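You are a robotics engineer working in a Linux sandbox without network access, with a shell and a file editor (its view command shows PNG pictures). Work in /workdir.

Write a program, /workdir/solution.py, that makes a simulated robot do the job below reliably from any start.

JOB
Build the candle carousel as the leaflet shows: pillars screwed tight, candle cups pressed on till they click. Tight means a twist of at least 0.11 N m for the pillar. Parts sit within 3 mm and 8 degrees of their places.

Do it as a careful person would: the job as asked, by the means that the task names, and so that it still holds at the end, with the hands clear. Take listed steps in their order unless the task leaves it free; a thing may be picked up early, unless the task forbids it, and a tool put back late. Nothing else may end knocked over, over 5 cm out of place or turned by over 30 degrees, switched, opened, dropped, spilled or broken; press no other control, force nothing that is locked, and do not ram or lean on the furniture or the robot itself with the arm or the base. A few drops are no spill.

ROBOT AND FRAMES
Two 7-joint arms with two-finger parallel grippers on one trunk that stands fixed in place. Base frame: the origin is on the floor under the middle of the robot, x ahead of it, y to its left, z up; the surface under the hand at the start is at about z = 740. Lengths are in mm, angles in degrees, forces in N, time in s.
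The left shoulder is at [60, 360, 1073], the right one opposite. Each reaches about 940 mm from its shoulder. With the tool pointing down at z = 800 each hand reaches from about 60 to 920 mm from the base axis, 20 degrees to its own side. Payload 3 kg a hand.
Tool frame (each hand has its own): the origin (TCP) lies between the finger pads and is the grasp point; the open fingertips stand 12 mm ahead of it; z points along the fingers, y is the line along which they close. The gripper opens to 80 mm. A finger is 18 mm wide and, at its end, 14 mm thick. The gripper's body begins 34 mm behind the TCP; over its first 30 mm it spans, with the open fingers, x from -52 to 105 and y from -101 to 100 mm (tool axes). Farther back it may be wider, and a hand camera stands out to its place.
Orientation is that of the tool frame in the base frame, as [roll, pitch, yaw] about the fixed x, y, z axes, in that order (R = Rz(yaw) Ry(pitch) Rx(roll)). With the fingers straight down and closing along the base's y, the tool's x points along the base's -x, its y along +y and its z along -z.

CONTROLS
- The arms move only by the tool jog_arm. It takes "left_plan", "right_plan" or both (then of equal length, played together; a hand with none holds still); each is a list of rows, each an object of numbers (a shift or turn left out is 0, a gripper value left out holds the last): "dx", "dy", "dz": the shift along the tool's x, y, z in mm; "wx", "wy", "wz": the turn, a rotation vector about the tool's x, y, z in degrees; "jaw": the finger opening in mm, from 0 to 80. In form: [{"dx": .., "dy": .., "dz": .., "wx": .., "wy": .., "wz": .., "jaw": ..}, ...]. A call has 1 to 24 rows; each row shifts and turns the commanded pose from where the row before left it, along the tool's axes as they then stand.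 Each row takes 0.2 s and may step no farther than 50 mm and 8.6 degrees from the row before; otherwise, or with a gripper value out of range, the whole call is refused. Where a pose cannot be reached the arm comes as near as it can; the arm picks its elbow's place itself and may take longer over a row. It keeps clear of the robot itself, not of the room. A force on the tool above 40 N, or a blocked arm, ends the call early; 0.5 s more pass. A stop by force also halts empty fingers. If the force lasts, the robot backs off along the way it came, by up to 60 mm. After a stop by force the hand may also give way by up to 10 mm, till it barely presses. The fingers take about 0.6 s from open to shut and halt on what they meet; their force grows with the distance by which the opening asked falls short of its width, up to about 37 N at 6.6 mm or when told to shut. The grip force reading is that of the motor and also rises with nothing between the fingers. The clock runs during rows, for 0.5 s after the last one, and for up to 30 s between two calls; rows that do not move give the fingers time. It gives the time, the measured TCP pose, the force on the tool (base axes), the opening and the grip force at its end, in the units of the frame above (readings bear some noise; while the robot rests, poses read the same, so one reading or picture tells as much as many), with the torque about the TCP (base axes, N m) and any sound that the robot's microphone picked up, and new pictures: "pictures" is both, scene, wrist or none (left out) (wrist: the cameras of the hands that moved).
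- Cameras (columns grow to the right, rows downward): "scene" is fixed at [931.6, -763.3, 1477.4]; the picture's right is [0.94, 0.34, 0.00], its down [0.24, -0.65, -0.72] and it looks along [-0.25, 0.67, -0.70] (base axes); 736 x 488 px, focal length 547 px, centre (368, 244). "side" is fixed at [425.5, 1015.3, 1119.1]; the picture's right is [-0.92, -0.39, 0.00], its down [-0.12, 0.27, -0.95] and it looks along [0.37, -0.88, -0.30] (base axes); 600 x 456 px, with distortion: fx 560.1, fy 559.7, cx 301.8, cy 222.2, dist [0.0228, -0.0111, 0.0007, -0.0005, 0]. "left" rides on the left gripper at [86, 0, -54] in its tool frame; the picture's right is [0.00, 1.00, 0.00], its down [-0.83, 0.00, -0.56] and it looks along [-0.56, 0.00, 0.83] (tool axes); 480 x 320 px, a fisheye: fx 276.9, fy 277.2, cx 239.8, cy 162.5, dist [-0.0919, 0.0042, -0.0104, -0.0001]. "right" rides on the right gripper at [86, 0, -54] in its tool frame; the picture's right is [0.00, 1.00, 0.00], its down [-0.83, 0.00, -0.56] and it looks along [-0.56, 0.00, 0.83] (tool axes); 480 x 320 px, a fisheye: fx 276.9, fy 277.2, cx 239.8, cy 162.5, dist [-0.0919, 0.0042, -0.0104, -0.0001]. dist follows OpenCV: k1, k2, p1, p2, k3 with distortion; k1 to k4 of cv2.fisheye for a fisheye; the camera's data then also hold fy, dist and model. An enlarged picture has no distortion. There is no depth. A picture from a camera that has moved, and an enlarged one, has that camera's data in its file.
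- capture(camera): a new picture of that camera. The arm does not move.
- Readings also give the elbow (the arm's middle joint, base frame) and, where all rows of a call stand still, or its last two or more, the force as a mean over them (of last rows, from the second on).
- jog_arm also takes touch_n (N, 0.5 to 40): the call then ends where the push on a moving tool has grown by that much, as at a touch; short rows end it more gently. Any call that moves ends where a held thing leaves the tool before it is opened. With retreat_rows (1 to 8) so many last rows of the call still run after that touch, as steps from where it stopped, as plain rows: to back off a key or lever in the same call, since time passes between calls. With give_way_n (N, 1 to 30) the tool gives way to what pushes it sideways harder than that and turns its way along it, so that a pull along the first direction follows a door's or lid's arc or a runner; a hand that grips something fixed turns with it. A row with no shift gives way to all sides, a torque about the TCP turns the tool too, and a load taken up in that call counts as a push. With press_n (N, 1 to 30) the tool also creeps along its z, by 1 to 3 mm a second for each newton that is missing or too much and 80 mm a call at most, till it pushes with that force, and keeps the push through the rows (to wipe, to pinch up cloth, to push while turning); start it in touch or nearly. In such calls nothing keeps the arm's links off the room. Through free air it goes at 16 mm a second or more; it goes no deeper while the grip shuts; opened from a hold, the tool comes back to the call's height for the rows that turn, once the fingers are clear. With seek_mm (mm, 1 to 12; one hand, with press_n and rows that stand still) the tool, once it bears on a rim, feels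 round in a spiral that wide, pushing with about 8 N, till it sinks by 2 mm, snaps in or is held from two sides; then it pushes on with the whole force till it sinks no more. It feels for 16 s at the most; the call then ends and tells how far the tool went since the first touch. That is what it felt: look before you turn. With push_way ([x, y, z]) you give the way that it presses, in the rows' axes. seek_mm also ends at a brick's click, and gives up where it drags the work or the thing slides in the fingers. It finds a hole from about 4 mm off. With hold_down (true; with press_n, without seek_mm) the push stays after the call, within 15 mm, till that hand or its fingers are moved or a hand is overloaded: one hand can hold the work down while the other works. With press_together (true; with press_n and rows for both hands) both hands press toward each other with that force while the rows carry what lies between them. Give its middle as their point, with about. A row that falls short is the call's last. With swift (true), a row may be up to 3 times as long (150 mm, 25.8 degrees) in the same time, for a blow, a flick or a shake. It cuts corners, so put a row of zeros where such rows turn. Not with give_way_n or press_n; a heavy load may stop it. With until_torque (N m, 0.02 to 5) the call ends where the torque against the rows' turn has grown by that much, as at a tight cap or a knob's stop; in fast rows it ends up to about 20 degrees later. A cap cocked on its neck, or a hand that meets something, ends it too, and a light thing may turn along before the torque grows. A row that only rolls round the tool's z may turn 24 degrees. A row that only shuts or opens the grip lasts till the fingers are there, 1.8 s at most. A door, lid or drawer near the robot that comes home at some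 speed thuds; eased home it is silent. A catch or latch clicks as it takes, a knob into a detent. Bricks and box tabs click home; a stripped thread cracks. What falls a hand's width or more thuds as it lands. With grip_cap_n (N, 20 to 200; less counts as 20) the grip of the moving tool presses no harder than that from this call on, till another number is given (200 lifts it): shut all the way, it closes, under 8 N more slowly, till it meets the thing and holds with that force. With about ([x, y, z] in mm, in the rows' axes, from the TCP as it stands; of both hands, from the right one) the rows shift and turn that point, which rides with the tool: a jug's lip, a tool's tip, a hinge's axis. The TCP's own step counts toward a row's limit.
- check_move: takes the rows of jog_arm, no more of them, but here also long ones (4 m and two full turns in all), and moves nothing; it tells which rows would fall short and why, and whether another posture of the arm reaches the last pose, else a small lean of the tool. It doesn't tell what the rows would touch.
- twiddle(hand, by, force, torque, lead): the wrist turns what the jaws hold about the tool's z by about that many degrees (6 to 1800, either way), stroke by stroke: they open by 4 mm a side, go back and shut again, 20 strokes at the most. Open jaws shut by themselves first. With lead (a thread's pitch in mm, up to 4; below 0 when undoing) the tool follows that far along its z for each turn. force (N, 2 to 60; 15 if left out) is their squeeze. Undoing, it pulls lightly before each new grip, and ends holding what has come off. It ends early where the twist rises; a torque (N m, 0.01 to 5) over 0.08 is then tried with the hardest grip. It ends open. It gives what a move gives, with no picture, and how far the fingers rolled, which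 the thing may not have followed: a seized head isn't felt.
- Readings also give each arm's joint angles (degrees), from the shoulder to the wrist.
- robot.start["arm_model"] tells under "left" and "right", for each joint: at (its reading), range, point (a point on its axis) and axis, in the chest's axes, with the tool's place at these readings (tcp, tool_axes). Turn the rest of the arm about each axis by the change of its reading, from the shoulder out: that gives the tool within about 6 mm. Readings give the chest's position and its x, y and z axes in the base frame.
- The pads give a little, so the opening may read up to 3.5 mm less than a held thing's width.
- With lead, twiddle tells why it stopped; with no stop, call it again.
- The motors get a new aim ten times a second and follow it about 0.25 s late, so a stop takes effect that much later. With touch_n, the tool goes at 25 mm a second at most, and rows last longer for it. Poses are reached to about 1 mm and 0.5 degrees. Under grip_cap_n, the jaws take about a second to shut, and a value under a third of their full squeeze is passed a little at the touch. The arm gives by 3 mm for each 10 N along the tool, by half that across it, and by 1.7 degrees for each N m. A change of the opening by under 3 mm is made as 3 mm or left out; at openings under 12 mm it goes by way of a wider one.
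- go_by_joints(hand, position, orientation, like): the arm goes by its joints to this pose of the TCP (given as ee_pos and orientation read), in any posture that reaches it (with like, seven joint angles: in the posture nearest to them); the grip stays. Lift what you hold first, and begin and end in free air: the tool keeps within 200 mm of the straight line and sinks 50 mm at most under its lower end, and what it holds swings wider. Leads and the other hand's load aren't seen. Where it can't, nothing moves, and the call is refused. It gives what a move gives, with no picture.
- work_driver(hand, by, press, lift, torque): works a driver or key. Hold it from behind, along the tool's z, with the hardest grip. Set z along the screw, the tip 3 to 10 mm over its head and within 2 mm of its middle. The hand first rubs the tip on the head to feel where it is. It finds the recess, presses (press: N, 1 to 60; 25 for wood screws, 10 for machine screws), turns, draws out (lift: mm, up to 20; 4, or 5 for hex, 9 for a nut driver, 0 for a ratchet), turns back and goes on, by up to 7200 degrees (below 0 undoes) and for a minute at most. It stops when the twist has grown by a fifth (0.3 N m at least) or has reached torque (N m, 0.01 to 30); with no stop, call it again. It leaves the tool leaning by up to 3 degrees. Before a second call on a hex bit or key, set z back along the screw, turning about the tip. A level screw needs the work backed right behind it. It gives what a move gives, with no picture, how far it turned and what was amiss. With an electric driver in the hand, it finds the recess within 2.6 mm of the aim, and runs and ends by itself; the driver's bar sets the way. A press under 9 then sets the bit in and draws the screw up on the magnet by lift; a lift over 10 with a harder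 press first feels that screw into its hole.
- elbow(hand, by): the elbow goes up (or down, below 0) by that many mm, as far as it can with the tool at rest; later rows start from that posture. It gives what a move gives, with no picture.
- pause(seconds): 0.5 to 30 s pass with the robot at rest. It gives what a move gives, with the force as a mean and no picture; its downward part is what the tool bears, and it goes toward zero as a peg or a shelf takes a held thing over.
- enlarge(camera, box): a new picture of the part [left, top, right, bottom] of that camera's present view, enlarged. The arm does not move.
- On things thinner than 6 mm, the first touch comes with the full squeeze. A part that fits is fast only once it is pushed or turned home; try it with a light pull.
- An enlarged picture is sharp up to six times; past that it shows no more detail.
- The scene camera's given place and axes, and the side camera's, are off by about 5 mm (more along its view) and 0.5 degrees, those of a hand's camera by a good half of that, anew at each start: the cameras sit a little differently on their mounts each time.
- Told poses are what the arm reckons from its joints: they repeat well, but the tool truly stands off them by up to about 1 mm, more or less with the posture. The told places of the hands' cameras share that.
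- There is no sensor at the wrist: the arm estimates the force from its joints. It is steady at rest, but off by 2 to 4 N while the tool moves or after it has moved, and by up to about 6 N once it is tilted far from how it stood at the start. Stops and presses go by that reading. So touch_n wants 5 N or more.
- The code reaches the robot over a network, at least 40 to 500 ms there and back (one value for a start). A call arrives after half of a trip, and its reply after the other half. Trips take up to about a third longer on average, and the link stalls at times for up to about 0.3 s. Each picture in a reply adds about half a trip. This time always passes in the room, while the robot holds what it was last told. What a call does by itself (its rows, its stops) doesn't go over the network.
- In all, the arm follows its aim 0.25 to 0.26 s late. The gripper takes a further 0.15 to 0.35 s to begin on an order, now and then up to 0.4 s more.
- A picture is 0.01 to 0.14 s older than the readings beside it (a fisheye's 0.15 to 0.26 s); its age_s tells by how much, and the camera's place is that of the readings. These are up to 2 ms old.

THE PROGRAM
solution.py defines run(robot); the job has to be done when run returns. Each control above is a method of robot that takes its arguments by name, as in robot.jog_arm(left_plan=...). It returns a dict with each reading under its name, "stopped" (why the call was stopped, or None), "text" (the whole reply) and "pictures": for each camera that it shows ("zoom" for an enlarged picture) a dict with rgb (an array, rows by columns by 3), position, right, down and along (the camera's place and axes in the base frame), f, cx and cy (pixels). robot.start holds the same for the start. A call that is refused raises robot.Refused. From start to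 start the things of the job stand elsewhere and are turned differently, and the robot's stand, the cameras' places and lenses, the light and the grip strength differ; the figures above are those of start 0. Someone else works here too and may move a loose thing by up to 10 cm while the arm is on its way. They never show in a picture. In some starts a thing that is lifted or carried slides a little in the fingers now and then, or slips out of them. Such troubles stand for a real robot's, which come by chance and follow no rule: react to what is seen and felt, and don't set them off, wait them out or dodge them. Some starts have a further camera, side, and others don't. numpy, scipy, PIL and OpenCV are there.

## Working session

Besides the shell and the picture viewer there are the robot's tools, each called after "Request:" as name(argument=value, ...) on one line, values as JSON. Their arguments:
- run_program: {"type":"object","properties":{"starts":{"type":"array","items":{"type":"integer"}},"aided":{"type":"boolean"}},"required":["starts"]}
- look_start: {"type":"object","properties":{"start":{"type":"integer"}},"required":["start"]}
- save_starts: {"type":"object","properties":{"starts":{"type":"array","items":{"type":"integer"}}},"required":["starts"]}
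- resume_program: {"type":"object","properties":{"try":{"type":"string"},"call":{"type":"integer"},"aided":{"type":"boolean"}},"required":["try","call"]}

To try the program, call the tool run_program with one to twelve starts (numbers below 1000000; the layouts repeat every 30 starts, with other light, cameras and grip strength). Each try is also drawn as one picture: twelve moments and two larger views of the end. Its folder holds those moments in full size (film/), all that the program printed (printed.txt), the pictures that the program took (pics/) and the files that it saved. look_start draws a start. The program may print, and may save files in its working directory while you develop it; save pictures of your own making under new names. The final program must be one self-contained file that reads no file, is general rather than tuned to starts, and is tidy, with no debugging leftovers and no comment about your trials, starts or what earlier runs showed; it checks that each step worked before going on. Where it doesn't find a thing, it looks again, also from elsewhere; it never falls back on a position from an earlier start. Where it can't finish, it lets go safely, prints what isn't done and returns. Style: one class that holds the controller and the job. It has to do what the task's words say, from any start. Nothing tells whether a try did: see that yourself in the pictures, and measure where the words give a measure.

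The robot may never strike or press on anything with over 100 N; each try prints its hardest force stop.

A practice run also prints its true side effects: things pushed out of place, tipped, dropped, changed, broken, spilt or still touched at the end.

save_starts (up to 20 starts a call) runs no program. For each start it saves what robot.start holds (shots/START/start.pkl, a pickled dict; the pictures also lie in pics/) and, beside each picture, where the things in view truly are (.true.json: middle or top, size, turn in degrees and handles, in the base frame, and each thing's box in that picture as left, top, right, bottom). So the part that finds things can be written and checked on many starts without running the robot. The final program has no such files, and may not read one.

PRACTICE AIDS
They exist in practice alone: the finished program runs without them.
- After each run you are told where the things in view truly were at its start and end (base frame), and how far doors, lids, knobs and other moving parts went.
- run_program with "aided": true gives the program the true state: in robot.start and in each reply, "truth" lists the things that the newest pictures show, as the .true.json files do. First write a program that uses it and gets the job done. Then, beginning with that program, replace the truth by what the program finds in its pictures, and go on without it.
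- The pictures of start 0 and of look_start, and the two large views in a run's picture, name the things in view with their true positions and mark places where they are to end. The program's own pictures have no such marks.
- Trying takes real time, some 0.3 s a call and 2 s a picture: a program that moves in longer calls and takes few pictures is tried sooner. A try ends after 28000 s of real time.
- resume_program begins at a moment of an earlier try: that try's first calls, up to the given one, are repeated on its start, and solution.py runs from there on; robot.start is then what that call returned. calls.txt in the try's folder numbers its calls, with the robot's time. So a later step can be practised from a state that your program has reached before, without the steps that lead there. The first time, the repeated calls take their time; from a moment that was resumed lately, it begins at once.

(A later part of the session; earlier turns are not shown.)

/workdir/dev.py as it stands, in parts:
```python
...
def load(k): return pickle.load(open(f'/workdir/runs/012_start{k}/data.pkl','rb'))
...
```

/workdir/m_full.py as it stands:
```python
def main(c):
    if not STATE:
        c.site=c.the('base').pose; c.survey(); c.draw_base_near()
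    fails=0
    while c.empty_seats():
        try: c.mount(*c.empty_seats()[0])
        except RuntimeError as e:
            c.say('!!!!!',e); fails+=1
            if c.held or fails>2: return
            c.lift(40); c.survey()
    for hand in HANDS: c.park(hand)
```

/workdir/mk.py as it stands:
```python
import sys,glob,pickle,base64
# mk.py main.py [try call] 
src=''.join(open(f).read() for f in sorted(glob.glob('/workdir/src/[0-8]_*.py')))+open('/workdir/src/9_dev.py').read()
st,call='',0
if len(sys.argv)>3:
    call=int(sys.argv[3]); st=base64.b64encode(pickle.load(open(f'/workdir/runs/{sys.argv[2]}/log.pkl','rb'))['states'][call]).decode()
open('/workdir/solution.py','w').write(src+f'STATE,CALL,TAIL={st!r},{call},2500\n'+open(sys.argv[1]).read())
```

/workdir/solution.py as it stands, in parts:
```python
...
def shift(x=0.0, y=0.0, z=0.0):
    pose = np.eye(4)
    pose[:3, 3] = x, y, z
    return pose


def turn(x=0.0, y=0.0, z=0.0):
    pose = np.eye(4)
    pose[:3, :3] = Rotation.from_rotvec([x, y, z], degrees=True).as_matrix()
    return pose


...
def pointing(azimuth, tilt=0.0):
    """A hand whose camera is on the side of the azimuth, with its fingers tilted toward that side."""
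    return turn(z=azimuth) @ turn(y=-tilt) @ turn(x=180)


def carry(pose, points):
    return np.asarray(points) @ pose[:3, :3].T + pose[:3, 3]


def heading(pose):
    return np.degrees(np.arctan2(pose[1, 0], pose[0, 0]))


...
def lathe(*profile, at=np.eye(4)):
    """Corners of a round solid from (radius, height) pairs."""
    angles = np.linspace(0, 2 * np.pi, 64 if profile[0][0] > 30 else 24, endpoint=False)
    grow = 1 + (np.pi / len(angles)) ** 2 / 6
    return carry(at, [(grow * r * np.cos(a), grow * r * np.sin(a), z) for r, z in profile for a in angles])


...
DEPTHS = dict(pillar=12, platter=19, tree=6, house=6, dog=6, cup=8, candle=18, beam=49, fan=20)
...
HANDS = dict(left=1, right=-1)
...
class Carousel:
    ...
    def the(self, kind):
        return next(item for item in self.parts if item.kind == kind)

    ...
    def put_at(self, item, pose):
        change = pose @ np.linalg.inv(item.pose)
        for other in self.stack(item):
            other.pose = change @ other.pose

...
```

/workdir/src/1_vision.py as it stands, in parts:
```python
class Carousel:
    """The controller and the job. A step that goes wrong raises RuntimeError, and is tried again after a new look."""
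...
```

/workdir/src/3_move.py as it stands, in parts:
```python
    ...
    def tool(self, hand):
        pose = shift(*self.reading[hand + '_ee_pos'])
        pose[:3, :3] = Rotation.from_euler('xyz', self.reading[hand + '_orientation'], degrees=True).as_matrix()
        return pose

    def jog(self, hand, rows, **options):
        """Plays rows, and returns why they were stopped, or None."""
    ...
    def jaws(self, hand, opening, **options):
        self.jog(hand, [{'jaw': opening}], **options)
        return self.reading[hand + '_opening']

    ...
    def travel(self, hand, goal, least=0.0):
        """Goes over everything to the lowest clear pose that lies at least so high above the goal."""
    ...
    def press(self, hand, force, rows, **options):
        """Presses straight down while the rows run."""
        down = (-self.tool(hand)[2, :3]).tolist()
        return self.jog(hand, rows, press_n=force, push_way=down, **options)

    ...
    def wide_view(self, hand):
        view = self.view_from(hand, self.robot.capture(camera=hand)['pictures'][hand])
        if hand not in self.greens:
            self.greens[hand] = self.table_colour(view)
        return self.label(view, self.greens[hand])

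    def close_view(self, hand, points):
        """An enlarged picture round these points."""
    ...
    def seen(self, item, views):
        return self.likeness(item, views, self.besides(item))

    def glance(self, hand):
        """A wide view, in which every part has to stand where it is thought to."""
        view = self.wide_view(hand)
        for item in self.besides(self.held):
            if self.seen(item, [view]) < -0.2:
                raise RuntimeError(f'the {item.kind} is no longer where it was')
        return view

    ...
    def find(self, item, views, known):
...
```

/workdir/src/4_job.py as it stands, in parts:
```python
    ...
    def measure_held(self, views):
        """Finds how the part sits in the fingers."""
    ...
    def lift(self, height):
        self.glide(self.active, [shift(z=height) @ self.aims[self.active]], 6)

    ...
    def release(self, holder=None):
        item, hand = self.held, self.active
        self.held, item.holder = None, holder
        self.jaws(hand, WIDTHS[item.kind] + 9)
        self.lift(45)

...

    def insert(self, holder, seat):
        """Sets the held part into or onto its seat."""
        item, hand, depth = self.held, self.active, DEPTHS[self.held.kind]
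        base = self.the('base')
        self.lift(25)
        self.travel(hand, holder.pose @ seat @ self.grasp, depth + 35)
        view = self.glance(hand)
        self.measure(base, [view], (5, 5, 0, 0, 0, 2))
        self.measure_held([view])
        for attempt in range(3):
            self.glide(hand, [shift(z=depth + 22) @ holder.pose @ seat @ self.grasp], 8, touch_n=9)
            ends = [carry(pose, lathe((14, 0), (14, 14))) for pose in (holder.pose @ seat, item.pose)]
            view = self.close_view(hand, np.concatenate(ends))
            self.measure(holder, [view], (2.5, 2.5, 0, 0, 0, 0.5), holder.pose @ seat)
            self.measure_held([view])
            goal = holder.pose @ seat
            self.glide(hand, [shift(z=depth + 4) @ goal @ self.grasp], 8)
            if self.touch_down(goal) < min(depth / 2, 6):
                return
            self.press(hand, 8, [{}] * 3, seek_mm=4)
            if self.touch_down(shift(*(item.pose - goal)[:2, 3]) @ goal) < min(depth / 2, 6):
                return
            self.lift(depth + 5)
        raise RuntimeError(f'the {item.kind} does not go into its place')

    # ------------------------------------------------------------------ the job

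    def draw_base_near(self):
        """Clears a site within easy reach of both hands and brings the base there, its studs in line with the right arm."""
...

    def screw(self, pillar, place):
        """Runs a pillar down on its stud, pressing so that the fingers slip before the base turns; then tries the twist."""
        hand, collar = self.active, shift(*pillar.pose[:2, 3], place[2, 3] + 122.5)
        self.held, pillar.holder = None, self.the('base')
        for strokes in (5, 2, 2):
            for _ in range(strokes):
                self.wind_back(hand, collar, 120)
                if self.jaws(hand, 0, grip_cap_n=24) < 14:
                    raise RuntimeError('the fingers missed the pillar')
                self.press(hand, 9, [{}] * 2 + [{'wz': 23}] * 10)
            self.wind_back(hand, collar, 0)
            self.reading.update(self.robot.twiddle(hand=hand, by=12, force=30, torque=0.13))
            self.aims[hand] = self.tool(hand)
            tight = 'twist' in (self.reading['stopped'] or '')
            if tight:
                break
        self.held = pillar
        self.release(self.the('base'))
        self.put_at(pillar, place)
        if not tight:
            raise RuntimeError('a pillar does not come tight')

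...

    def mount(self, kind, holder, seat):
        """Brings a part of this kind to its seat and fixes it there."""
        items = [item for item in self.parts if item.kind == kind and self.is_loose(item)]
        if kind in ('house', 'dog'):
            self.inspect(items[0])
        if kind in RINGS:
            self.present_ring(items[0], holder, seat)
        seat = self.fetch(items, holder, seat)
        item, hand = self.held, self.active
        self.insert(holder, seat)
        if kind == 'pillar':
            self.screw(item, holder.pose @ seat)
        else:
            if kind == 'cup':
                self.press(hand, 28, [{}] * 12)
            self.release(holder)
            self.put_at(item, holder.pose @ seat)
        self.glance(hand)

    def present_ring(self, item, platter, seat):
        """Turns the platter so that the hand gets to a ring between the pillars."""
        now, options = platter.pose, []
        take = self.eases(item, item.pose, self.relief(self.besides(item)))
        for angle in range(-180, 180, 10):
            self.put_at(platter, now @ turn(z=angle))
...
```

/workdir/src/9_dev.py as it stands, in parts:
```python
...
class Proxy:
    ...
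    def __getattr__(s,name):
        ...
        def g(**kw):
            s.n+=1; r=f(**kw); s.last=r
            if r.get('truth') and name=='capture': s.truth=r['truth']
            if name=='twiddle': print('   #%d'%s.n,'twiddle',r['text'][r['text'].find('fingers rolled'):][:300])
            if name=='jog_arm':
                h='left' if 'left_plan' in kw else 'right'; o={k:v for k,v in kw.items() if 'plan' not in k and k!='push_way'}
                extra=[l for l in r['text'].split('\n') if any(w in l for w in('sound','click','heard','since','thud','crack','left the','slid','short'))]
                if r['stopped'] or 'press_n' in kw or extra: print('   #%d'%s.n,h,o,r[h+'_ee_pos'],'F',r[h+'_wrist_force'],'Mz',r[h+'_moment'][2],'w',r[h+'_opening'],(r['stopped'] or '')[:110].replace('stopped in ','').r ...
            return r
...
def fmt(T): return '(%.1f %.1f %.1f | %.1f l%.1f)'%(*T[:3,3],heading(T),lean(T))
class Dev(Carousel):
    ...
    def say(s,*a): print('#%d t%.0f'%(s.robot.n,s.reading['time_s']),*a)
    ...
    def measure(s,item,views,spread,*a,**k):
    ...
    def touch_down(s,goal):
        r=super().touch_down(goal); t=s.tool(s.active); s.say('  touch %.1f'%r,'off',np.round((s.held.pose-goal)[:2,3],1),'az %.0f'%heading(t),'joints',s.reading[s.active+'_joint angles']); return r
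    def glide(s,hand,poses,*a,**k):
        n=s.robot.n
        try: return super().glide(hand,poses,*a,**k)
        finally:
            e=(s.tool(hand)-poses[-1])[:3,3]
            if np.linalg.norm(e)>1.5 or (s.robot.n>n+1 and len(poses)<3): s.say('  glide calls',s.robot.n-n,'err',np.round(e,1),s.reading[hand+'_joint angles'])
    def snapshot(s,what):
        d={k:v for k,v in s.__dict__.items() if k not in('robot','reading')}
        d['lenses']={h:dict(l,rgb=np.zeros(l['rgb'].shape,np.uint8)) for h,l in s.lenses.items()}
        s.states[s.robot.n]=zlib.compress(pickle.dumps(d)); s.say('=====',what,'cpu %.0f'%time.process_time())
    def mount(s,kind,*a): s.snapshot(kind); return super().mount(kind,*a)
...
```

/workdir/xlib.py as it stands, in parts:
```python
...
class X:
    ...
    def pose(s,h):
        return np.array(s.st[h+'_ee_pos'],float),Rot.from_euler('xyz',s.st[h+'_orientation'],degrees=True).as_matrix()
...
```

```bash
cd /workdir; cat > p.sh <<'E'
#!/bin/bash
# p.sh run from_call to_call [grep -v pattern]
awk -v a=$2 -v b=$3 '{ if (match($0,/#[0-9]+/)) n=substr($0,RSTART+1,RLENGTH-1)+0; if (n>=a && n<=b) print }' runs/$1/printed.txt | grep -v '^ *$' | sed -e 's/the force on the tool changed by as much as was.*/TOUCH/; s/ (right hand)//; s/ (left hand)//; s/  */ /g; s/ \[\]$//' | grep -v -e "${4:-zzzz}" | cut -c1-${W:-190}
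E
chmod +x p.sh; ./p.sh 015_start60 21 300
```

```text
#21 t32 fit dog Z q0.38 (704.6 -365.2 740.0 | 32.8 l0.0) d [-3.6 2.2 0. ] err 0.3 -1.1 yaw 0.8
#21 t32 fit dog Z q0.38 (704.6 -365.1 740.0 | 32.2 l0.0) d [0. 0.1 0. ] err 0.3 -1.1 yaw 0.2
#21 t32 ===== base cpu 28
#21 t32 PICK base right score 19.4 az -110 tilt 0 (673.7 -16.7 740.0 | -4.7 l0.0)
#27 t73 fit base W q0.39 (671.8 -16.6 740.0 | -4.7 l0.0) d [-1.9 0.1 0. ] err -1.2 -0.6 yaw -0.7
#30 t79 fit base held Z q0.39 (670.4 -15.8 740.0 | -4.7 l0.0) d [-1.4 0.9 0. ] 
#30 t79 opening 7.7 joints [30.8, 49.6, -1.7, 88.3, 1.8, 42.0, -42.1]
 #33 right {'touch_n': 6} [660.7, -30.4, 779.0] F [-1.4, -0.7, -2.6] Mz 0.14 w 7.7 row 9: TOUCH
#33 t85 touch 0.3 off [-0.4 -0.1] az -95 joints [27.7, 47.1, 1.2, 93.0, -1.6, 39.9, -55.2]
#37 t93 fit base W q0.45 (660.5 -30.0 740.0 | 9.8 l0.1) d [ 0.9 0.1 -0. ] err -1.5 -1.0 yaw 0.8
#37 t93 fit base W q0.17 (661.1 -28.8 740.0 | 9.4 l0.1) d [ 0.6 1.3 -0. ] err -0.9 0.2 yaw 0.4
#37 t93 ===== pillar cpu 33
#37 t93 PICK pillar right score 19.4 az -139 tilt 0 (775.8 -372.6 748.0 | -93.7 l0.0)
#41 t103 fit pillar W q0.48 (775.2 -372.7 748.0 | -93.7 l0.0) d [-0.7 -0.1 0. ] err -0.8 -0.7
#44 t109 fit pillar held Z q0.44 (775.1 -371.6 748.0 | -93.7 l0.0) d [-0.1 1. 0. ] 
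#44 t109 opening 18.2 joints [6.4, 43.2, -9.3, 85.5, 8.7, 52.1, -46.9]
#47 t117 fit base W q0.46 (660.0 -29.6 740.0 | 9.3 l0.1) d [-1.1 -0.8 0. ] err -2.0 -0.6 yaw 0.3
#47 t117 fit pillar held W q0.36 (731.8 -16.8 807.4 | -65.8 l0.4) d [-0.5 0.2 -0. ] 
#49 t120 fit base Z q0.49 (660.5 -28.9 740.0 | 9.6 l0.1) d [ 0.5 0.7 -0. ] err -1.5 0.1 yaw 0.6
#49 t120 fit pillar held Z q0.43 (732.0 -18.3 794.2 | -65.8 l0.4) d [ 0.4 -0.7 -0. ] 
 #51 right {'touch_n': 6} [731.9, -16.5, 892.1] F [-1.9, 0.4, 1.8] Mz 0.04 w 18.2 row 5: TOUCH
#51 t124 touch 11.7 off [1.2 1. ] az -110 joints [27.2, 48.8, -0.3, 71.1, 0.8, 60.0, -42.9]
 #52 right {'press_n': 8, 'seek_mm': 4} [732.0, -15.9, 883.1] F [-2.0, 1.4, 10.2] Mz 0.05 w 18.2 ['the right tool went since the first touch: [0.0, 0.7, -0.4]']
 #54 right {'touch_n': 6} [732.8, -15.7, 883.0] F [-0.8, -0.8, 3.5] Mz 0.09 w 18.2 row 5: TOUCH
#54 t145 touch 2.6 off [ 0.2 -0.7] az -111 joints [26.7, 50.0, 0.5, 70.4, 0.0, 59.6, -42.2]
 #59 right {'press_n': 9} [733.7, -14.9, 882.1] F [-5.5, -1.9, 9.9] Mz 0.03 w 18.4
#62 t159 glide calls 2 err [ 0.1 0.2 -0.6] [37.0, 51.2, -14.8, 69.9, 13.1, 60.7, 59.1]
 #65 right {'press_n': 9} [734.0, -16.5, 881.8] F [0.0, -1.4, 6.6] Mz -0.09 w 18.7
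#68 t171 glide calls 2 err [-0.5 0.3 -0.2] [35.8, 50.5, -12.8, 70.9, 11.5, 59.6, 65.4]
 #71 right {'press_n': 9} [733.1, -15.4, 881.3] F [0.5, -1.9, 9.9] Mz -0.05 w 18.5
#74 t184 glide calls 2 err [-0.7 0.2 -0.3] [34.6, 50.5, -10.9, 70.3, 9.5, 60.3, 66.2]
 #77 right {'press_n': 9} [733.2, -16.1, 881.8] F [-0.5, 0.2, 6.6] Mz 0.08 w 18.4
#80 t196 glide calls 2 err [ 0. -0.5 0.2] [33.5, 50.2, -9.4, 70.6, 8.4, 59.8, 65.4]
 #83 right {'press_n': 9} [732.8, -14.9, 880.5] F [-1.6, 1.7, 9.2] Mz 0.22 w 18.7
#86 t208 glide calls 2 err [-0.1 -0.7 -0.3] [32.9, 50.2, -8.5, 70.7, 7.6, 59.6, 65.1]
 #88 twiddle fingers rolled: 2.0
strokes: 2
stopped: the twist at the wrist rose to the torque asked for
#91 t226 ===== pillar cpu 38
#91 t226 PICK pillar right score 19.4 az -139 tilt 0 (772.6 -422.5 748.0 | -93.7 l0.0)
#94 t234 fit pillar W q0.46 (772.2 -422.5 748.0 | -93.7 l0.0) d [-0.4 0. 0. ] err -0.8 -0.5
#97 t241 fit pillar held Z q0.35 (772.2 -421.3 748.0 | -93.7 l0.0) d [0.1 1.2 0. ] 
#97 t241 opening 18.2 joints [-6.9, 42.7, 2.4, 85.8, -1.8, 51.7, -45.1]
#100 t248 fit base W q0.02 (660.5 -28.9 740.0 | 9.6 l0.1) d [0. 0. 0.] 
#100 t248 fit pillar held W q0.30 (589.8 -39.9 806.1 | -65.6 l0.2) d [-0.2 0.2 0. ] 
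#102 t251 fit base Z q0.03 (660.5 -28.9 740.0 | 9.6 l0.1) d [0. 0. 0.] 
#102 t251 fit pillar held Z q0.38 (590.3 -41.1 794.0 | -65.7 l0.2) d [-0.2 -1.1 0. ] 
 #105 right {'touch_n': 6} [591.6, -40.3, 880.3] F [-0.6, 0.6, 2.8] Mz 0.14 w 18.2 row 8: TOUCH
#105 t258 touch 0.1 off [0.9 0.6] az -111 joints [16.7, 27.5, 15.0, 111.4, -10.0, 42.5, -31.8]
 #110 right {'press_n': 9} [591.3, -40.0, 881.8] F [-0.1, -0.3, 7.0] Mz 0.02 w 18.5
#113 t272 glide calls 2 err [-0.1 -0. -0.4] [32.5, 26.3, -1.5, 111.8, 1.0, 41.9, 58.0]
 #116 right {'press_n': 9} [591.5, -40.6, 882.1] F [-1.5, 1.9, 9.3] Mz 0.06 w 18.5
#119 t284 glide calls 2 err [ 0.3 0.1 -0.4] [33.2, 26.4, -2.3, 111.6, 1.6, 41.9, 64.4]
 #122 right {'press_n': 9} [592.2, -39.4, 881.7] F [-1.5, -1.2, 7.5] Mz -0.03 w 18.7
#125 t297 glide calls 2 err [ 0.1 0.1 -0.4] [33.2, 26.6, -2.3, 111.2, 1.4, 42.7, 65.2]
 #128 right {'press_n': 9} [592.0, -39.5, 881.6] F [0.2, 2.1, 6.9] Mz -0.06 w 18.4
#131 t310 glide calls 2 err [-0.4 -0.2 0.8] [33.1, 26.2, -2.1, 111.8, 1.2, 42.0, 65.2]
 #134 right {'press_n': 9} [591.5, -40.0, 882.3] F [-1.1, -0.7, 10.1] Mz 0.18 w 18.7
#137 t322 glide calls 2 err [-0.5 -0.5 0.3] [32.7, 26.2, -1.8, 111.9, 1.5, 41.9, 64.7]
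 #139 twiddle fingers rolled: 12.0
strokes: 1
 #144 right {'press_n': 9} [591.8, -39.4, 882.2] F [0.7, 2.1, 9.7] Mz 0.04 w 18.5
#147 t343 glide calls 2 err [ 0.1 -0.2 -0.2] [31.8, 26.4, -0.8, 111.5, 0.1, 42.3, 58.6]
 #150 right {'press_n': 9} [591.6, -39.6, 880.6] F [-0.8, 0.8, 10.1] Mz 0.0 w 18.5
#153 t356 glide calls 2 err [-0.2 -0.5 -0.1] [32.6, 26.4, -1.7, 111.5, 1.2, 42.3, 64.3]
 #155 twiddle fingers rolled: 12.0
strokes: 1
 #160 right {'press_n': 9} [591.6, -39.7, 881.9] F [-1.0, -0.1, 8.8] Mz -0.01 w 18.5
#163 t377 glide calls 2 err [-0.8 0.3 -0.5] [31.6, 26.3, -0.5, 111.7, 0.2, 42.2, 58.4]
 #166 right {'press_n': 9} [591.3, -39.2, 882.3] F [0.7, 1.7, 8.8] Mz 0.07 w 18.5
#169 t390 glide calls 2 err [-0.4 -0.6 0.3] [32.6, 26.2, -1.6, 111.8, 1.0, 42.1, 64.7]
 #171 twiddle fingers rolled: 12.0
strokes: 1
#173 t401 !!!!! a pillar does not come tight
#184 t434 fit leaflet W q0.38 (893.8 -100.0 740.0 | -15.6 l0.0) d [0.1 0.2 0. ] 
#184 t434 fit base W q0.04 (660.0 -24.0 740.0 | -168.0 l0.0) d [0. 0. 0.] 
#184 t434 fit platter W q0.35 (706.9 208.8 740.0 | 102.1 l0.0) d [-0.5 -1. 0. ] err -1.1 -0.2 yaw -0.9
#184 t434 fit fan W q0.60 (835.9 426.2 740.0 | 13.4 l0.0) d [-0.4 -0.1 0. ] err -1.1 0.2 yaw 0.4
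#184 t434 fit rack W q0.34 (779.7 -310.7 740.0 | -93.8 l0.0) d [-0.2 0. 0. ] 
#184 t434 fit beam W q0.56 (649.6 417.1 740.0 | 67.2 l0.0) d [-0. 0.1 0. ] err -0.4 0.1 yaw 0.2
#184 t434 fit cup W q0.39 (696.6 -230.3 740.0 | -0.0 l0.0) d [ 0.5 -0.2 0. ] err -0.4 -0.3
#184 t434 fit cup W q0.37 (640.1 -319.7 740.0 | 0.1 l0.0) d [-0.3 -0.1 0. ] 
#184 t434 fit cup W q0.54 (578.0 -253.3 740.0 | 0.1 l0.0) d [-0.5 -0.1 0. ] err -1.0 -0.3
#184 t434 fit cup W q0.34 (619.0 -187.9 740.0 | -0.1 l0.0) d [-0. -0.1 0. ] err -1.0 0.1
#184 t434 fit tree W q0.35 (705.7 -300.4 740.0 | -0.0 l0.0) d [-0.1 -0. 0. ] err -0.3 -0.4
#184 t434 fit house W q0.41 (859.7 -419.7 740.0 | -22.3 l0.0) d [ 0.2 -0.4 0. ] err 0.7 -1.7 yaw 179.7
#184 t434 fit dog W q0.25 (704.7 -365.4 740.0 | 31.9 l0.0) d [ 0.1 -0.2 0. ] err 0.4 -1.3 yaw -0.1
#184 t434 ===== platter cpu 55
#184 t434 PICK platter left score 19.4 az 117 tilt 0 (706.9 208.8 740.0 | 102.1 l0.0)
#189 t458 fit platter W q0.51 (706.8 209.6 740.0 | 103.1 l0.0) d [-0.1 0.8 0. ] err -1.2 0.6 yaw 0.1
#192 t464 fit platter held Z q0.56 (706.6 209.7 740.0 | 102.8 l0.0) d [-0.1 0.1 -0. ] 
#192 t464 opening 7.6 joints [3.3, 31.9, 11.1, 100.3, -7.5, 48.5, -44.2]
#195 t472 fit base W q0.02 (660.0 -24.0 740.0 | -168.0 l0.0) d [0. 0. 0.] 
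#195 t472 fit platter held W q0.45 (658.6 -24.2 818.9 | 87.8 l0.1) d [-0.8 0.3 -0. ] 
#197 t475 fit base Z q0.00 (660.0 -24.0 740.0 | -168.0 l0.0) d [0. 0. 0.] 
#197 t475 fit platter held Z q0.27 (660.0 -24.5 805.7 | 87.0 l0.0) d [ 0.4 -0.4 0. ] 
 #199 left {'touch_n': 6} [660.4, -25.8, 941.1] F [2.5, -1.9, 1.5] Mz 0.08 w 7.6 row 6: TOUCH
#199 t479 touch 19.0 off [ 0.1 -0.9] az 101 joints [19.0, 38.0, 17.6, 84.4, -12.3, 59.6, -39.1]
 #200 left {'press_n': 8, 'seek_mm': 4} [660.7, -22.7, 939.4] F [-0.3, -2.1, 10.1] Mz 0.07 w 7.6 ['the left tool went since the first touch: [1.0, 2.7, -1.5]']
 #201 left {'touch_n': 6} [660.7, -24.0, 939.0] F [0.6, -2.1, 1.8] Mz 0.03 w 7.6 row 3: TOUCH
#201 t498 touch 16.9 off [ 0.6 -0. ] az 103 joints [19.0, 38.0, 17.3, 84.7, -12.1, 59.2, -38.0]
#204 t501 fit base Z q0.00 (660.0 -24.0 740.0 | -168.0 l0.0) d [0. 0. 0.] 
#204 t501 fit platter held Z q0.19 (659.6 -20.4 804.8 | 88.2 l0.1) d [-0.8 3.6 -0. ] 
 #206 left {'touch_n': 6} [661.7, -29.0, 938.4] F [1.1, -0.9, 0.5] Mz 0.05 w 7.6 row 6: TOUCH
#206 t505 touch 16.3 off [ 1.1 -0.9] az 100 joints [19.1, 38.7, 17.7, 83.8, -12.6, 59.4, -40.1]
 #207 left {'press_n': 8, 'seek_mm': 4} [658.9, -28.2, 936.5] F [1.3, -4.6, 7.1] Mz -0.16 w 7.6 ['the left tool went since the first touch: [-2.5, 0.6, -2.0]']
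 #208 left {'touch_n': 6} [660.0, -28.8, 936.3] F [0.6, -2.0, 0.6] Mz 0.02 w 7.6 row 3: TOUCH
#208 t524 touch 14.2 off [-0.1 1.1] az 102 joints [19.4, 38.4, 17.4, 84.6, -12.6, 58.7, -38.7]
#211 t527 fit base Z q0.00 (660.0 -24.0 740.0 | -168.0 l0.0) d [0. 0. 0.] 
#211 t527 fit platter held Z q0.16 (659.1 -20.1 804.7 | 88.3 l0.1) d [-0.5 3.5 -0. ] 
 #213 left {'touch_n': 6} [661.4, -32.8, 936.1] F [0.7, -1.5, 3.0] Mz 0.03 w 7.6 row 7: TOUCH
#213 t532 touch 14.0 off [ 0.1 -1. ] az 99 joints [19.4, 39.3, 17.8, 83.0, -12.8, 59.7, -40.7]
 #214 left {'press_n': 8, 'seek_mm': 4} [657.9, -34.3, 932.7] F [2.2, -4.7, 7.2] Mz -0.13 w 7.6 ['the left tool went since the first touch: [-3.5, -1.7, -3.2]']
 #215 left {'touch_n': 6} [658.8, -35.3, 932.3] F [0.9, -1.0, 0.8] Mz 0.03 w 7.6 row 3: TOUCH
#215 t550 touch 10.2 off [-1.2 0.8] az 101 joints [20.0, 39.4, 17.4, 83.3, -12.8, 59.3, -38.8]
#216 t552 !!!!! the platter does not go into its place
#216 t552 ===== end cpu 60
```

```bash
cd /workdir; ./p.sh 015_start77 21 300
```

```text
#21 t34 fit dog Z q0.41 (627.3 -222.7 740.0 | 33.9 l0.0) d [-0.7 -1.7 0. ] err -0.1 -2.6 yaw -0.1
#21 t34 fit dog Z q0.41 (627.3 -222.7 740.0 | 34.2 l0.0) d [ 0. -0. 0.] err -0.1 -2.6 yaw 0.2
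#21 t34 ===== base cpu 27
#21 t34 PICK base left score 18.7 az 114 tilt 0 (765.1 6.1 740.0 | 99.3 l0.0)
#27 t78 fit base W q0.29 (762.0 8.7 740.0 | 99.3 l0.0) d [-3. 2.6 0. ] err 1.0 -0.3 yaw 0.3
#30 t84 fit base held Z q0.30 (762.7 8.0 740.0 | 99.3 l0.0) d [ 0.6 -0.7 0. ] 
#30 t84 opening 7.8 joints [30.2, 68.8, -6.9, 52.1, 7.4, 59.5, -41.9]
 #33 left {'touch_n': 6} [673.4, -19.2, 779.0] F [0.4, -2.1, -0.8] Mz 0.1 w 7.8 row 8: TOUCH
#33 t94 touch 0.0 off [ 0.4 -0.3] az 25 joints [26.4, 53.2, 6.7, 81.7, -7.7, 45.4, -119.4]
t recent call last):
 File "solution.py", line 1214, in run
 try: main(c)
 ~~~~^^^
 File "solution.py", line 1221, in main
 c.site=c.the('base').pose; c.survey(); c.draw_base_near()
 ~~~~~~~~~~~~~~~~^^
 File "solution.py", line 1209, in draw_base_near
 def draw_base_near(s): s.snapshot('base'); return super().draw_base_near()
 ~~~~~~~~~~~~~~~~~~~~~~^^
 File "solution.py", line 1061, in draw_base_near
 if not self.slide(base, self.site, 8):
 ~~~~~~~~~~^^^^^^^^^^^^^^^^^^^^
 File "solution.py", line 984, in slide
 self.orient(item, [self.glance(plan.hand)])
 ~~~~~~~~~~~^^^^^^^^^^^
 File "solution.py", line 771, in glance
 raise RuntimeError(f'the {item.kind} is no longer where it was')
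RuntimeError: the tree is no longer where it was
#37 t102 ===== end cpu 32
```

```bash
cd /workdir; ls runs/015_start77/pics | tail -4; grep -n "twiddle" runs/008_start3/solution.py | tail -3; ./p.sh 015_start61 21 300 'glide calls\|press_n.: 9\|strokes' | grep -v "fit \(leaf\|fan\|rack\|cup\|tree\|house\|beam\)"| tail -62
```

```text
039_zoom.json
039_zoom.png
049_left.json
049_left.png
89:        r=x.upd(robot.twiddle(hand=h,by=1800,force=15,torque=0.15,lead=1.25)); print(brief(r,h))
#63 t160 opening 18.0 joints [3.6, 51.8, -3.0, 69.3, 3.0, 58.7, -41.8]
#66 t166 fit base W q0.47 (672.3 -86.8 740.0 | 11.3 l0.1) d [-1.5 1.8 -0. ] err -0.7 0.2 yaw -0.7
#66 t166 fit pillar held W q0.49 (742.9 -74.9 807.5 | -64.5 l0.1) d [-0.2 0.3 0. ] 
#68 t169 fit base Z q0.48 (672.5 -86.2 740.0 | 11.4 l0.1) d [ 0.2 0.6 -0. ] err -0.5 0.8 yaw -0.6
#68 t169 fit pillar held Z q0.44 (741.2 -73.2 794.4 | -63.6 l0.1) d [-0.1 -0.3 -0. ] 
 #71 right {'touch_n': 6} [741.8, -74.1, 884.5] F [1.7, 1.1, 0.1] Mz 0.18 w 18.0 row 8: TOUCH
#71 t175 touch 3.2 off [-0.5 -0.3] az -109 joints [18.5, 46.2, 5.7, 77.3, -4.6, 56.6, -46.4]
 #105 twiddle fingers rolled: 1.0
stopped: the twist at the wrist rose to the torque asked for
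#108 t254 ===== pillar cpu 44
#108 t254 PICK pillar right score 19.4 az -138 tilt 0 (816.5 -387.3 748.0 | -92.9 l0.0)
#111 t261 fit pillar W q0.48 (817.6 -387.0 748.0 | -92.9 l0.0) d [1.1 0.3 0. ] err -0.4 0.0
#114 t266 fit pillar held Z q0.50 (818.0 -386.4 748.0 | -92.9 l0.0) d [0.3 0.6 0. ] 
#114 t266 opening 18.0 joints [-4.5, 52.0, 3.8, 69.2, -3.6, 59.0, -42.5]
#117 t273 fit base W q0.06 (672.5 -86.2 740.0 | 11.4 l0.1) d [0. 0. 0.] err 0.5 -24.2 yaw 19.4
#117 t273 fit pillar held W q0.49 (603.1 -100.0 805.8 | -63.7 l0.1) d [-0.1 0.3 0. ] 
#119 t276 fit base Z q0.08 (675.0 -86.4 740.0 | 11.4 l0.1) d [ 2.5 -0.2 -0. ] err 3.0 -24.4 yaw 19.4
#119 t276 fit pillar held Z q0.45 (603.2 -100.5 793.3 | -63.7 l0.1) d [-0.2 -0.7 -0. ] 
 #122 right {'touch_n': 6} [606.4, -99.4, 880.2] F [0.6, -0.9, 2.8] Mz 0.1 w 18.0 row 8: TOUCH
#122 t282 touch 0.0 off [0.3 0.6] az -109 joints [11.3, 25.3, 14.7, 115.0, -9.8, 41.0, -39.4]
 #156 twiddle fingers rolled: 12.0
 #172 twiddle fingers rolled: 12.0
 #188 twiddle fingers rolled: 12.0
#190 t419 !!!!! a pillar does not come tight
#203 t454 fit base W q0.11 (673.5 -77.0 740.0 | 10.0 l0.1) d [-1.5 9.3 -0. ] err 1.5 -15.0 yaw 18.0
#203 t454 fit platter W q0.29 (687.8 189.2 740.0 | 27.8 l0.0) d [-2.1 -1.3 0. ] err -1.2 -0.8 yaw -2.2
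#203 t454 fit dog W q0.33 (674.9 -559.0 740.0 | -60.0 l0.1) d [-1.4 -0.7 0. ] err -0.1 -0.8 yaw -0.0
#203 t454 ===== platter cpu 57
#203 t454 PICK platter left score 19.4 az 118 tilt 0 (687.8 189.2 740.0 | 27.8 l0.0)
#209 t474 fit platter W q0.52 (687.8 190.8 740.0 | 30.0 l0.0) d [0.1 1.5 0. ] err -1.2 0.8 yaw -0.0
#212 t480 fit platter held Z q0.55 (687.3 189.9 740.0 | 29.8 l0.0) d [-0.5 -0.9 0. ] 
#212 t480 opening 7.8 joints [1.1, 30.1, 15.4, 104.1, -10.4, 47.0, -38.6]
#215 t488 fit base W q0.18 (672.6 -65.3 740.0 | 10.0 l0.1) d [-0.9 11.7 -0. ] err 0.6 -3.3 yaw 18.0
#215 t488 fit platter held W q0.51 (672.7 -77.7 818.4 | 9.8 l0.3) d [ 0. 0.6 -0. ] 
#217 t491 fit base Z q0.00 (672.6 -65.3 740.0 | 10.0 l0.1) d [0. 0. 0.] err 0.6 -3.3 yaw 18.0
#217 t491 fit platter held Z q0.35 (672.3 -66.6 806.0 | 10.4 l0.3) d [ 0.4 -0.2 0. ] 
 #219 left {'touch_n': 6} [671.7, -64.9, 940.8] F [-0.6, -1.4, -0.3] Mz -0.09 w 7.8 row 5: TOUCH
#219 t495 touch 19.0 off [-0.9 -0.5] az 100 joints [20.5, 45.0, 20.6, 73.3, -15.7, 64.3, -38.2]
 #220 left {'press_n': 8, 'seek_mm': 4} [672.0, -65.4, 940.2] F [2.2, 0.7, 5.3] Mz -0.05 w 7.8 ['the left tool went since the first touch: [-0.1, -0.3, -0.7]']
 #221 left {'touch_n': 6} [672.4, -65.9, 940.2] F [1.9, -1.3, 1.0] Mz -0.03 w 7.8 row 3: TOUCH
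#221 t513 touch 18.4 off [ 0.4 -0.2] az 100 joints [20.9, 45.1, 20.2, 73.3, -15.6, 64.0, -37.9]
#224 t516 fit base Z q0.00 (672.6 -65.3 740.0 | 10.0 l0.1) d [0. 0. 0.] err 0.6 -3.3 yaw 18.0
#224 t516 fit platter held Z q0.31 (669.9 -63.3 804.6 | 8.7 l0.2) d [-0.8 1. -0. ] 
 #227 left {'touch_n': 6} [674.1, -66.3, 940.1] F [0.9, -0.5, -0.3] Mz 0.06 w 7.8 row 6: TOUCH
#227 t521 touch 18.3 off [ 1.2 -0.9] az 101 joints [21.2, 45.4, 19.8, 72.5, -15.3, 64.3, -36.8]
 #228 left {'press_n': 8, 'seek_mm': 4} [673.7, -66.7, 939.4] F [0.2, 0.6, 4.5] Mz -0.07 w 7.8 ['the left tool went since the first touch: [0.4, -0.5, -0.7]']
 #229 left {'touch_n': 6} [673.5, -67.1, 939.4] F [2.8, -0.7, -1.0] Mz -0.08 w 7.8 row 3: TOUCH
#229 t540 touch 17.6 off [ 0.2 -0.9] az 101 joints [21.4, 45.4, 19.5, 72.7, -15.2, 64.0, -36.7]
#232 t543 fit base Z q0.00 (672.6 -65.3 740.0 | 10.0 l0.1) d [0. 0. 0.] err 0.6 -3.3 yaw 18.0
#232 t543 fit platter held Z q0.29 (672.1 -63.3 804.7 | 7.7 l0.3) d [0.2 0.6 0. ] 
 #235 left {'touch_n': 6} [673.1, -65.2, 920.6] F [1.1, 1.8, 0.4] Mz 0.17 w 7.4 row 9: TOUCH
#235 t550 touch -1.2 off [-1.1 1.3] az 103 joints [21.6, 46.7, 19.0, 72.9, -15.1, 63.1, -35.4]
#238 t554 !!!!! the pillar is no longer where it was
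#251 t590 fit base W q0.31 (671.1 -61.6 740.0 | 9.6 l0.1) d [-1.4 3.7 -0. ] err -0.9 0.4 yaw 17.6
#251 t590 fit dog W q0.32 (675.2 -558.5 740.0 | -60.5 l0.1) d [ 0.3 0.5 -0. ] err 0.2 -0.2 yaw -0.5
#251 t590 ===== tree cpu 71
#251 t590 PICK platter left score 19.3 az 40 tilt -0 (671.2 -61.6 764.0 | 9.6 l0.1)
#256 t612 fit platter W q0.48 (672.5 -61.7 764.0 | 11.0 l0.1) d [ 1.3 -0.2 -0. ] err 0.5 0.3 yaw 1.0
#259 t619 fit platter held Z q0.50 (672.6 -62.3 764.0 | 10.2 l0.1) d [ 0.1 -0.6 0. ] 
#259 t619 opening 7.8 joints [25.2, 45.3, 13.2, 74.0, -10.5, 62.0, -99.4]
#263 t628 !!!!! the pillar is no longer where it was
#263 t628 ===== end cpu 80
```

```bash
cd /workdir; cat > lg.py <<'E'
from dev import *
import json,zlib,os
from PIL import Image
def pics(run):
    return sorted(glob.glob(f'/workdir/runs/{run}/pics/*.png'))
def loadpic(f):
    j=json.load(open(f[:-4]+'.json')); j=dict(j); j['rgb']=np.array(Image.open(f).convert('RGB')); return j
def log(run): return pickle.load(open(f'/workdir/runs/{run}/log.pkl','rb'))
def state(run,call):
    c=Carousel.__new__(Carousel); c.__dict__.update(pickle.loads(zlib.decompress(log(run)['states'][call]))); return c
E
ls runs/015_start77/pics; cat runs/015_start77/pics/049_left.json; cat runs/015_start77/calls.txt | tail -12
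```

```text
000_left.json
000_left.png
000_right.json
000_right.png
000_scene.json
000_scene.png
000_side.json
000_side.png
003_zoom.json
003_zoom.png
005_zoom.json
005_zoom.png
006_left.json
006_left.png
010_zoom.json
010_zoom.png
011_zoom.json
011_zoom.png
012_right.json
012_right.png
016_left.json
016_left.png
020_right.json
020_right.png
021_zoom.json
021_zoom.png
023_zoom.json
023_zoom.png
024_zoom.json
024_zoom.png
025_zoom.json
025_zoom.png
027_zoom.json
027_zoom.png
035_left.json
035_left.png
039_zoom.json
039_zoom.png
049_left.json
049_left.png
{"position": [751.3, 17.0, 947.9], "right": [0.4191, -0.9079, 0.0024], "down": [-0.752, -0.3456, 0.5613], "along": [-0.5089, -0.237, -0.8276], "f": 276.9, "cx": 239.8, "cy": 162.5, "fy": 277.2, "dist": [-0.0919, 0.0042, -0.0104, -0.0001], "model": "fisheye", "age_s": 0.215}26 77.5 s jog_arm
27 77.8 s capture
28 83.0 s jog_arm
29 84.4 s jog_arm
30 84.8 s enlarge
31 89.8 s jog_arm
32 91.1 s jog_arm
33 93.8 s jog_arm
34 95.6 s jog_arm
35 98.5 s jog_arm
36 102.1 s jog_arm
37 102.5 s capture
```

View /workdir/runs/015_start77/pics/049_left.png

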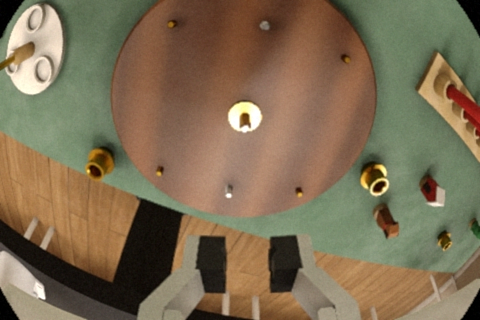

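```bash
cd /workdir; python3 - <<'E'
def sub(f,a,b):
    s=open(f).read(); assert s.count(a)==1,(f,a,s.count(a)); open(f,'w').write(s.replace(a,b))
s=open('src/4_job.py').read()
a=s.index("    def screw(self"); b=s.index("    def mount(self")
s=s[:a]+'''    def screw(self, pillar):
        """Runs a pillar down on its stud, feels for the end of the thread, nips it up and tries the twist."""
        hand, base = self.active, self.the('base')
        collar = shift(*pillar.pose[:2, 3], base.pose[2, 3] + 143)
        self.held, pillar.holder = None, base
        self.wind_back(hand, collar, 120)
        for stroke in range(4):
            self.jaws(hand, 0)
            back = [{'jaw': 31}] + [{'wz': -24}] * (10 if stroke < 3 else 8)
            if self.jog(hand, [{'wz': 24}] * 10 + [{'dz': 0.6}] + back):
                raise RuntimeError('a pillar does not turn')
        self.aims[hand] = self.tool(hand)
        for _ in range(6):
            if self.twist(hand, 200, 0.11):
                self.wind_back(hand, shift(z=-2) @ collar, 0)
                self.jaws(hand, 0)
                self.press(hand, 9, [{}] * 2 + [{'wz': 3.5}] * 4)
                if self.twist(hand, 12, 0.13):
                    return
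        raise RuntimeError('a pillar does not come tight')

    def twist(self, hand, angle, torque):
        """Turns what stands between the fingers; returns whether it stopped them with this torque."""
        self.reading.update(self.robot.twiddle(hand=hand, by=angle, force=20, torque=torque, lead=1))
        self.aims[hand] = self.tool(hand)
        return 'twist' in (self.reading['stopped'] or '')

    def wind_back(self, hand, collar, angle):
        """Lets go, stands the hand upright and rolls it to so many degrees before the middle of its wrist's range."""
        self.jaws(hand, 31)
        self.glide(hand, [collar @ pointing(heading(self.aims[hand]))])
        roll = (self.reading[hand + '_joint angles'][6] + 45) * HANDS[hand] - angle
        self.aims[hand] = self.aims[hand] @ turn(z=roll)
        number = int(abs(roll) / 23.5) + 1
        self.jog(hand, [{'wz': roll / number}] * number)

'''+s[b:]
a=s.index("    def insert(self"); b=s.index("    # ------------------------------------------------------------------ the job")
s=s[:a]+'''    def insert(self, holder, seat):
        """Sets the held part into or onto its seat."""
        item, hand, depth = self.held, self.active, DEPTHS[self.held.kind]
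        base = self.the('base')
        self.lift(25)
        self.travel(hand, holder.pose @ seat @ self.grasp, depth + 35)
        view = self.glance(hand)
        if self.measure(base, [view], (5, 5, 0, 0, 0, 2)) < 0.15:
            raise RuntimeError('the base is not where it was')
        self.measure_held([view])
        for attempt in range(3):
            self.glide(hand, [shift(z=depth + 22) @ holder.pose @ seat @ self.grasp], 8, touch_n=9)
            ends = [carry(pose, lathe((14, 0), (14, 14))) for pose in (holder.pose @ seat, item.pose)]
            view = self.close_view(hand, np.concatenate(ends))
            self.measure(holder, [view], (2.5, 2.5, 0, 0, 0, 0.5), holder.pose @ seat)
            self.measure_held([view])
            goal = holder.pose @ seat
            self.glide(hand, [shift(z=depth + 4) @ goal @ self.grasp], 8)
            self.touch_down(goal)
            self.press(hand, 6, [{}] * (3 + int((item.pose - goal)[2, 3] / 3)))
            if attempt and (item.pose - goal)[2, 3] > min(depth / 2, 6):
                self.press(hand, 8, [{}] * 3, seek_mm=4)
            if (item.pose - goal)[2, 3] < min(depth / 2, 6):
                return
            self.lift(depth + 5)
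        raise RuntimeError(f'the {item.kind} does not go into its place')

'''+s[b:]
s=s.replace("""        if kind == 'pillar':
            self.screw(item, holder.pose @ seat)
        else:
            if kind == 'cup':
                self.press(hand, 28, [{}] * 12)
            self.release(holder)
            self.put_at(item, holder.pose @ seat)
        self.glance(hand)
""","""        if kind == 'pillar':
            self.screw(item)
            self.held = item
        if kind == 'cup':
            self.press(hand, 28, [{}] * 12)
        self.release(holder)
        self.put_at(item, holder.pose @ seat)
        if kind == 'pillar':
            self.lift(40)
            view = self.wide_view(hand)
            self.measure(holder, [view], (4, 4, 0, 0, 0, 8), item.pose, turns=(0,))
            self.measure(holder, [view], (3, 3, 0, 0, 0, 4), item.pose)
        self.glance(hand)
""")
s=s.replace("[shift(z=height) @ self.aims[self.active]], 6)","[shift(z=height) @ self.aims[self.active]], 5 + height / 8)")
open('src/4_job.py','w').write(s)
sub('src/3_move.py',"""            if self.seen(item, [view]) < -0.2:""","""            if np.linalg.norm((item.pose - view.camera)[:3, 3]) < 400 and self.seen(item, [view]) < -0.25:""")
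sub('src/9_dev.py',"        r=super().touch_down(goal); t=s.tool(s.active); s.say('  touch %.1f'%r,'off',","        e=np.round((s.held.pose-goal)[:2,3],1); r=super().touch_down(goal); t=s.tool(s.active); s.say('  touch %.1f'%r,'off',e,")
sub('src/9_dev.py',"r['text'][r['text'].find('fingers rolled'):][:300])","r[kw['hand']+'_ee_pos'],r['text'][r['text'].find('fingers rolled'):][:300].replace('\\n',' '))")
sub('src/9_dev.py',"    def snapshot(s,what):","""    def release(s,holder=None):
        s.say('  release',s.held.kind,fmt(s.held.pose)); super().release(holder)
    def snapshot(s,what):""")
E
sed -i 's/if c.held or fails>2: return/if c.held or fails>1: return/' m_full.py
python3 mk.py m_full.py; python3 -m py_compile solution.py
```

```text
(no output)
```

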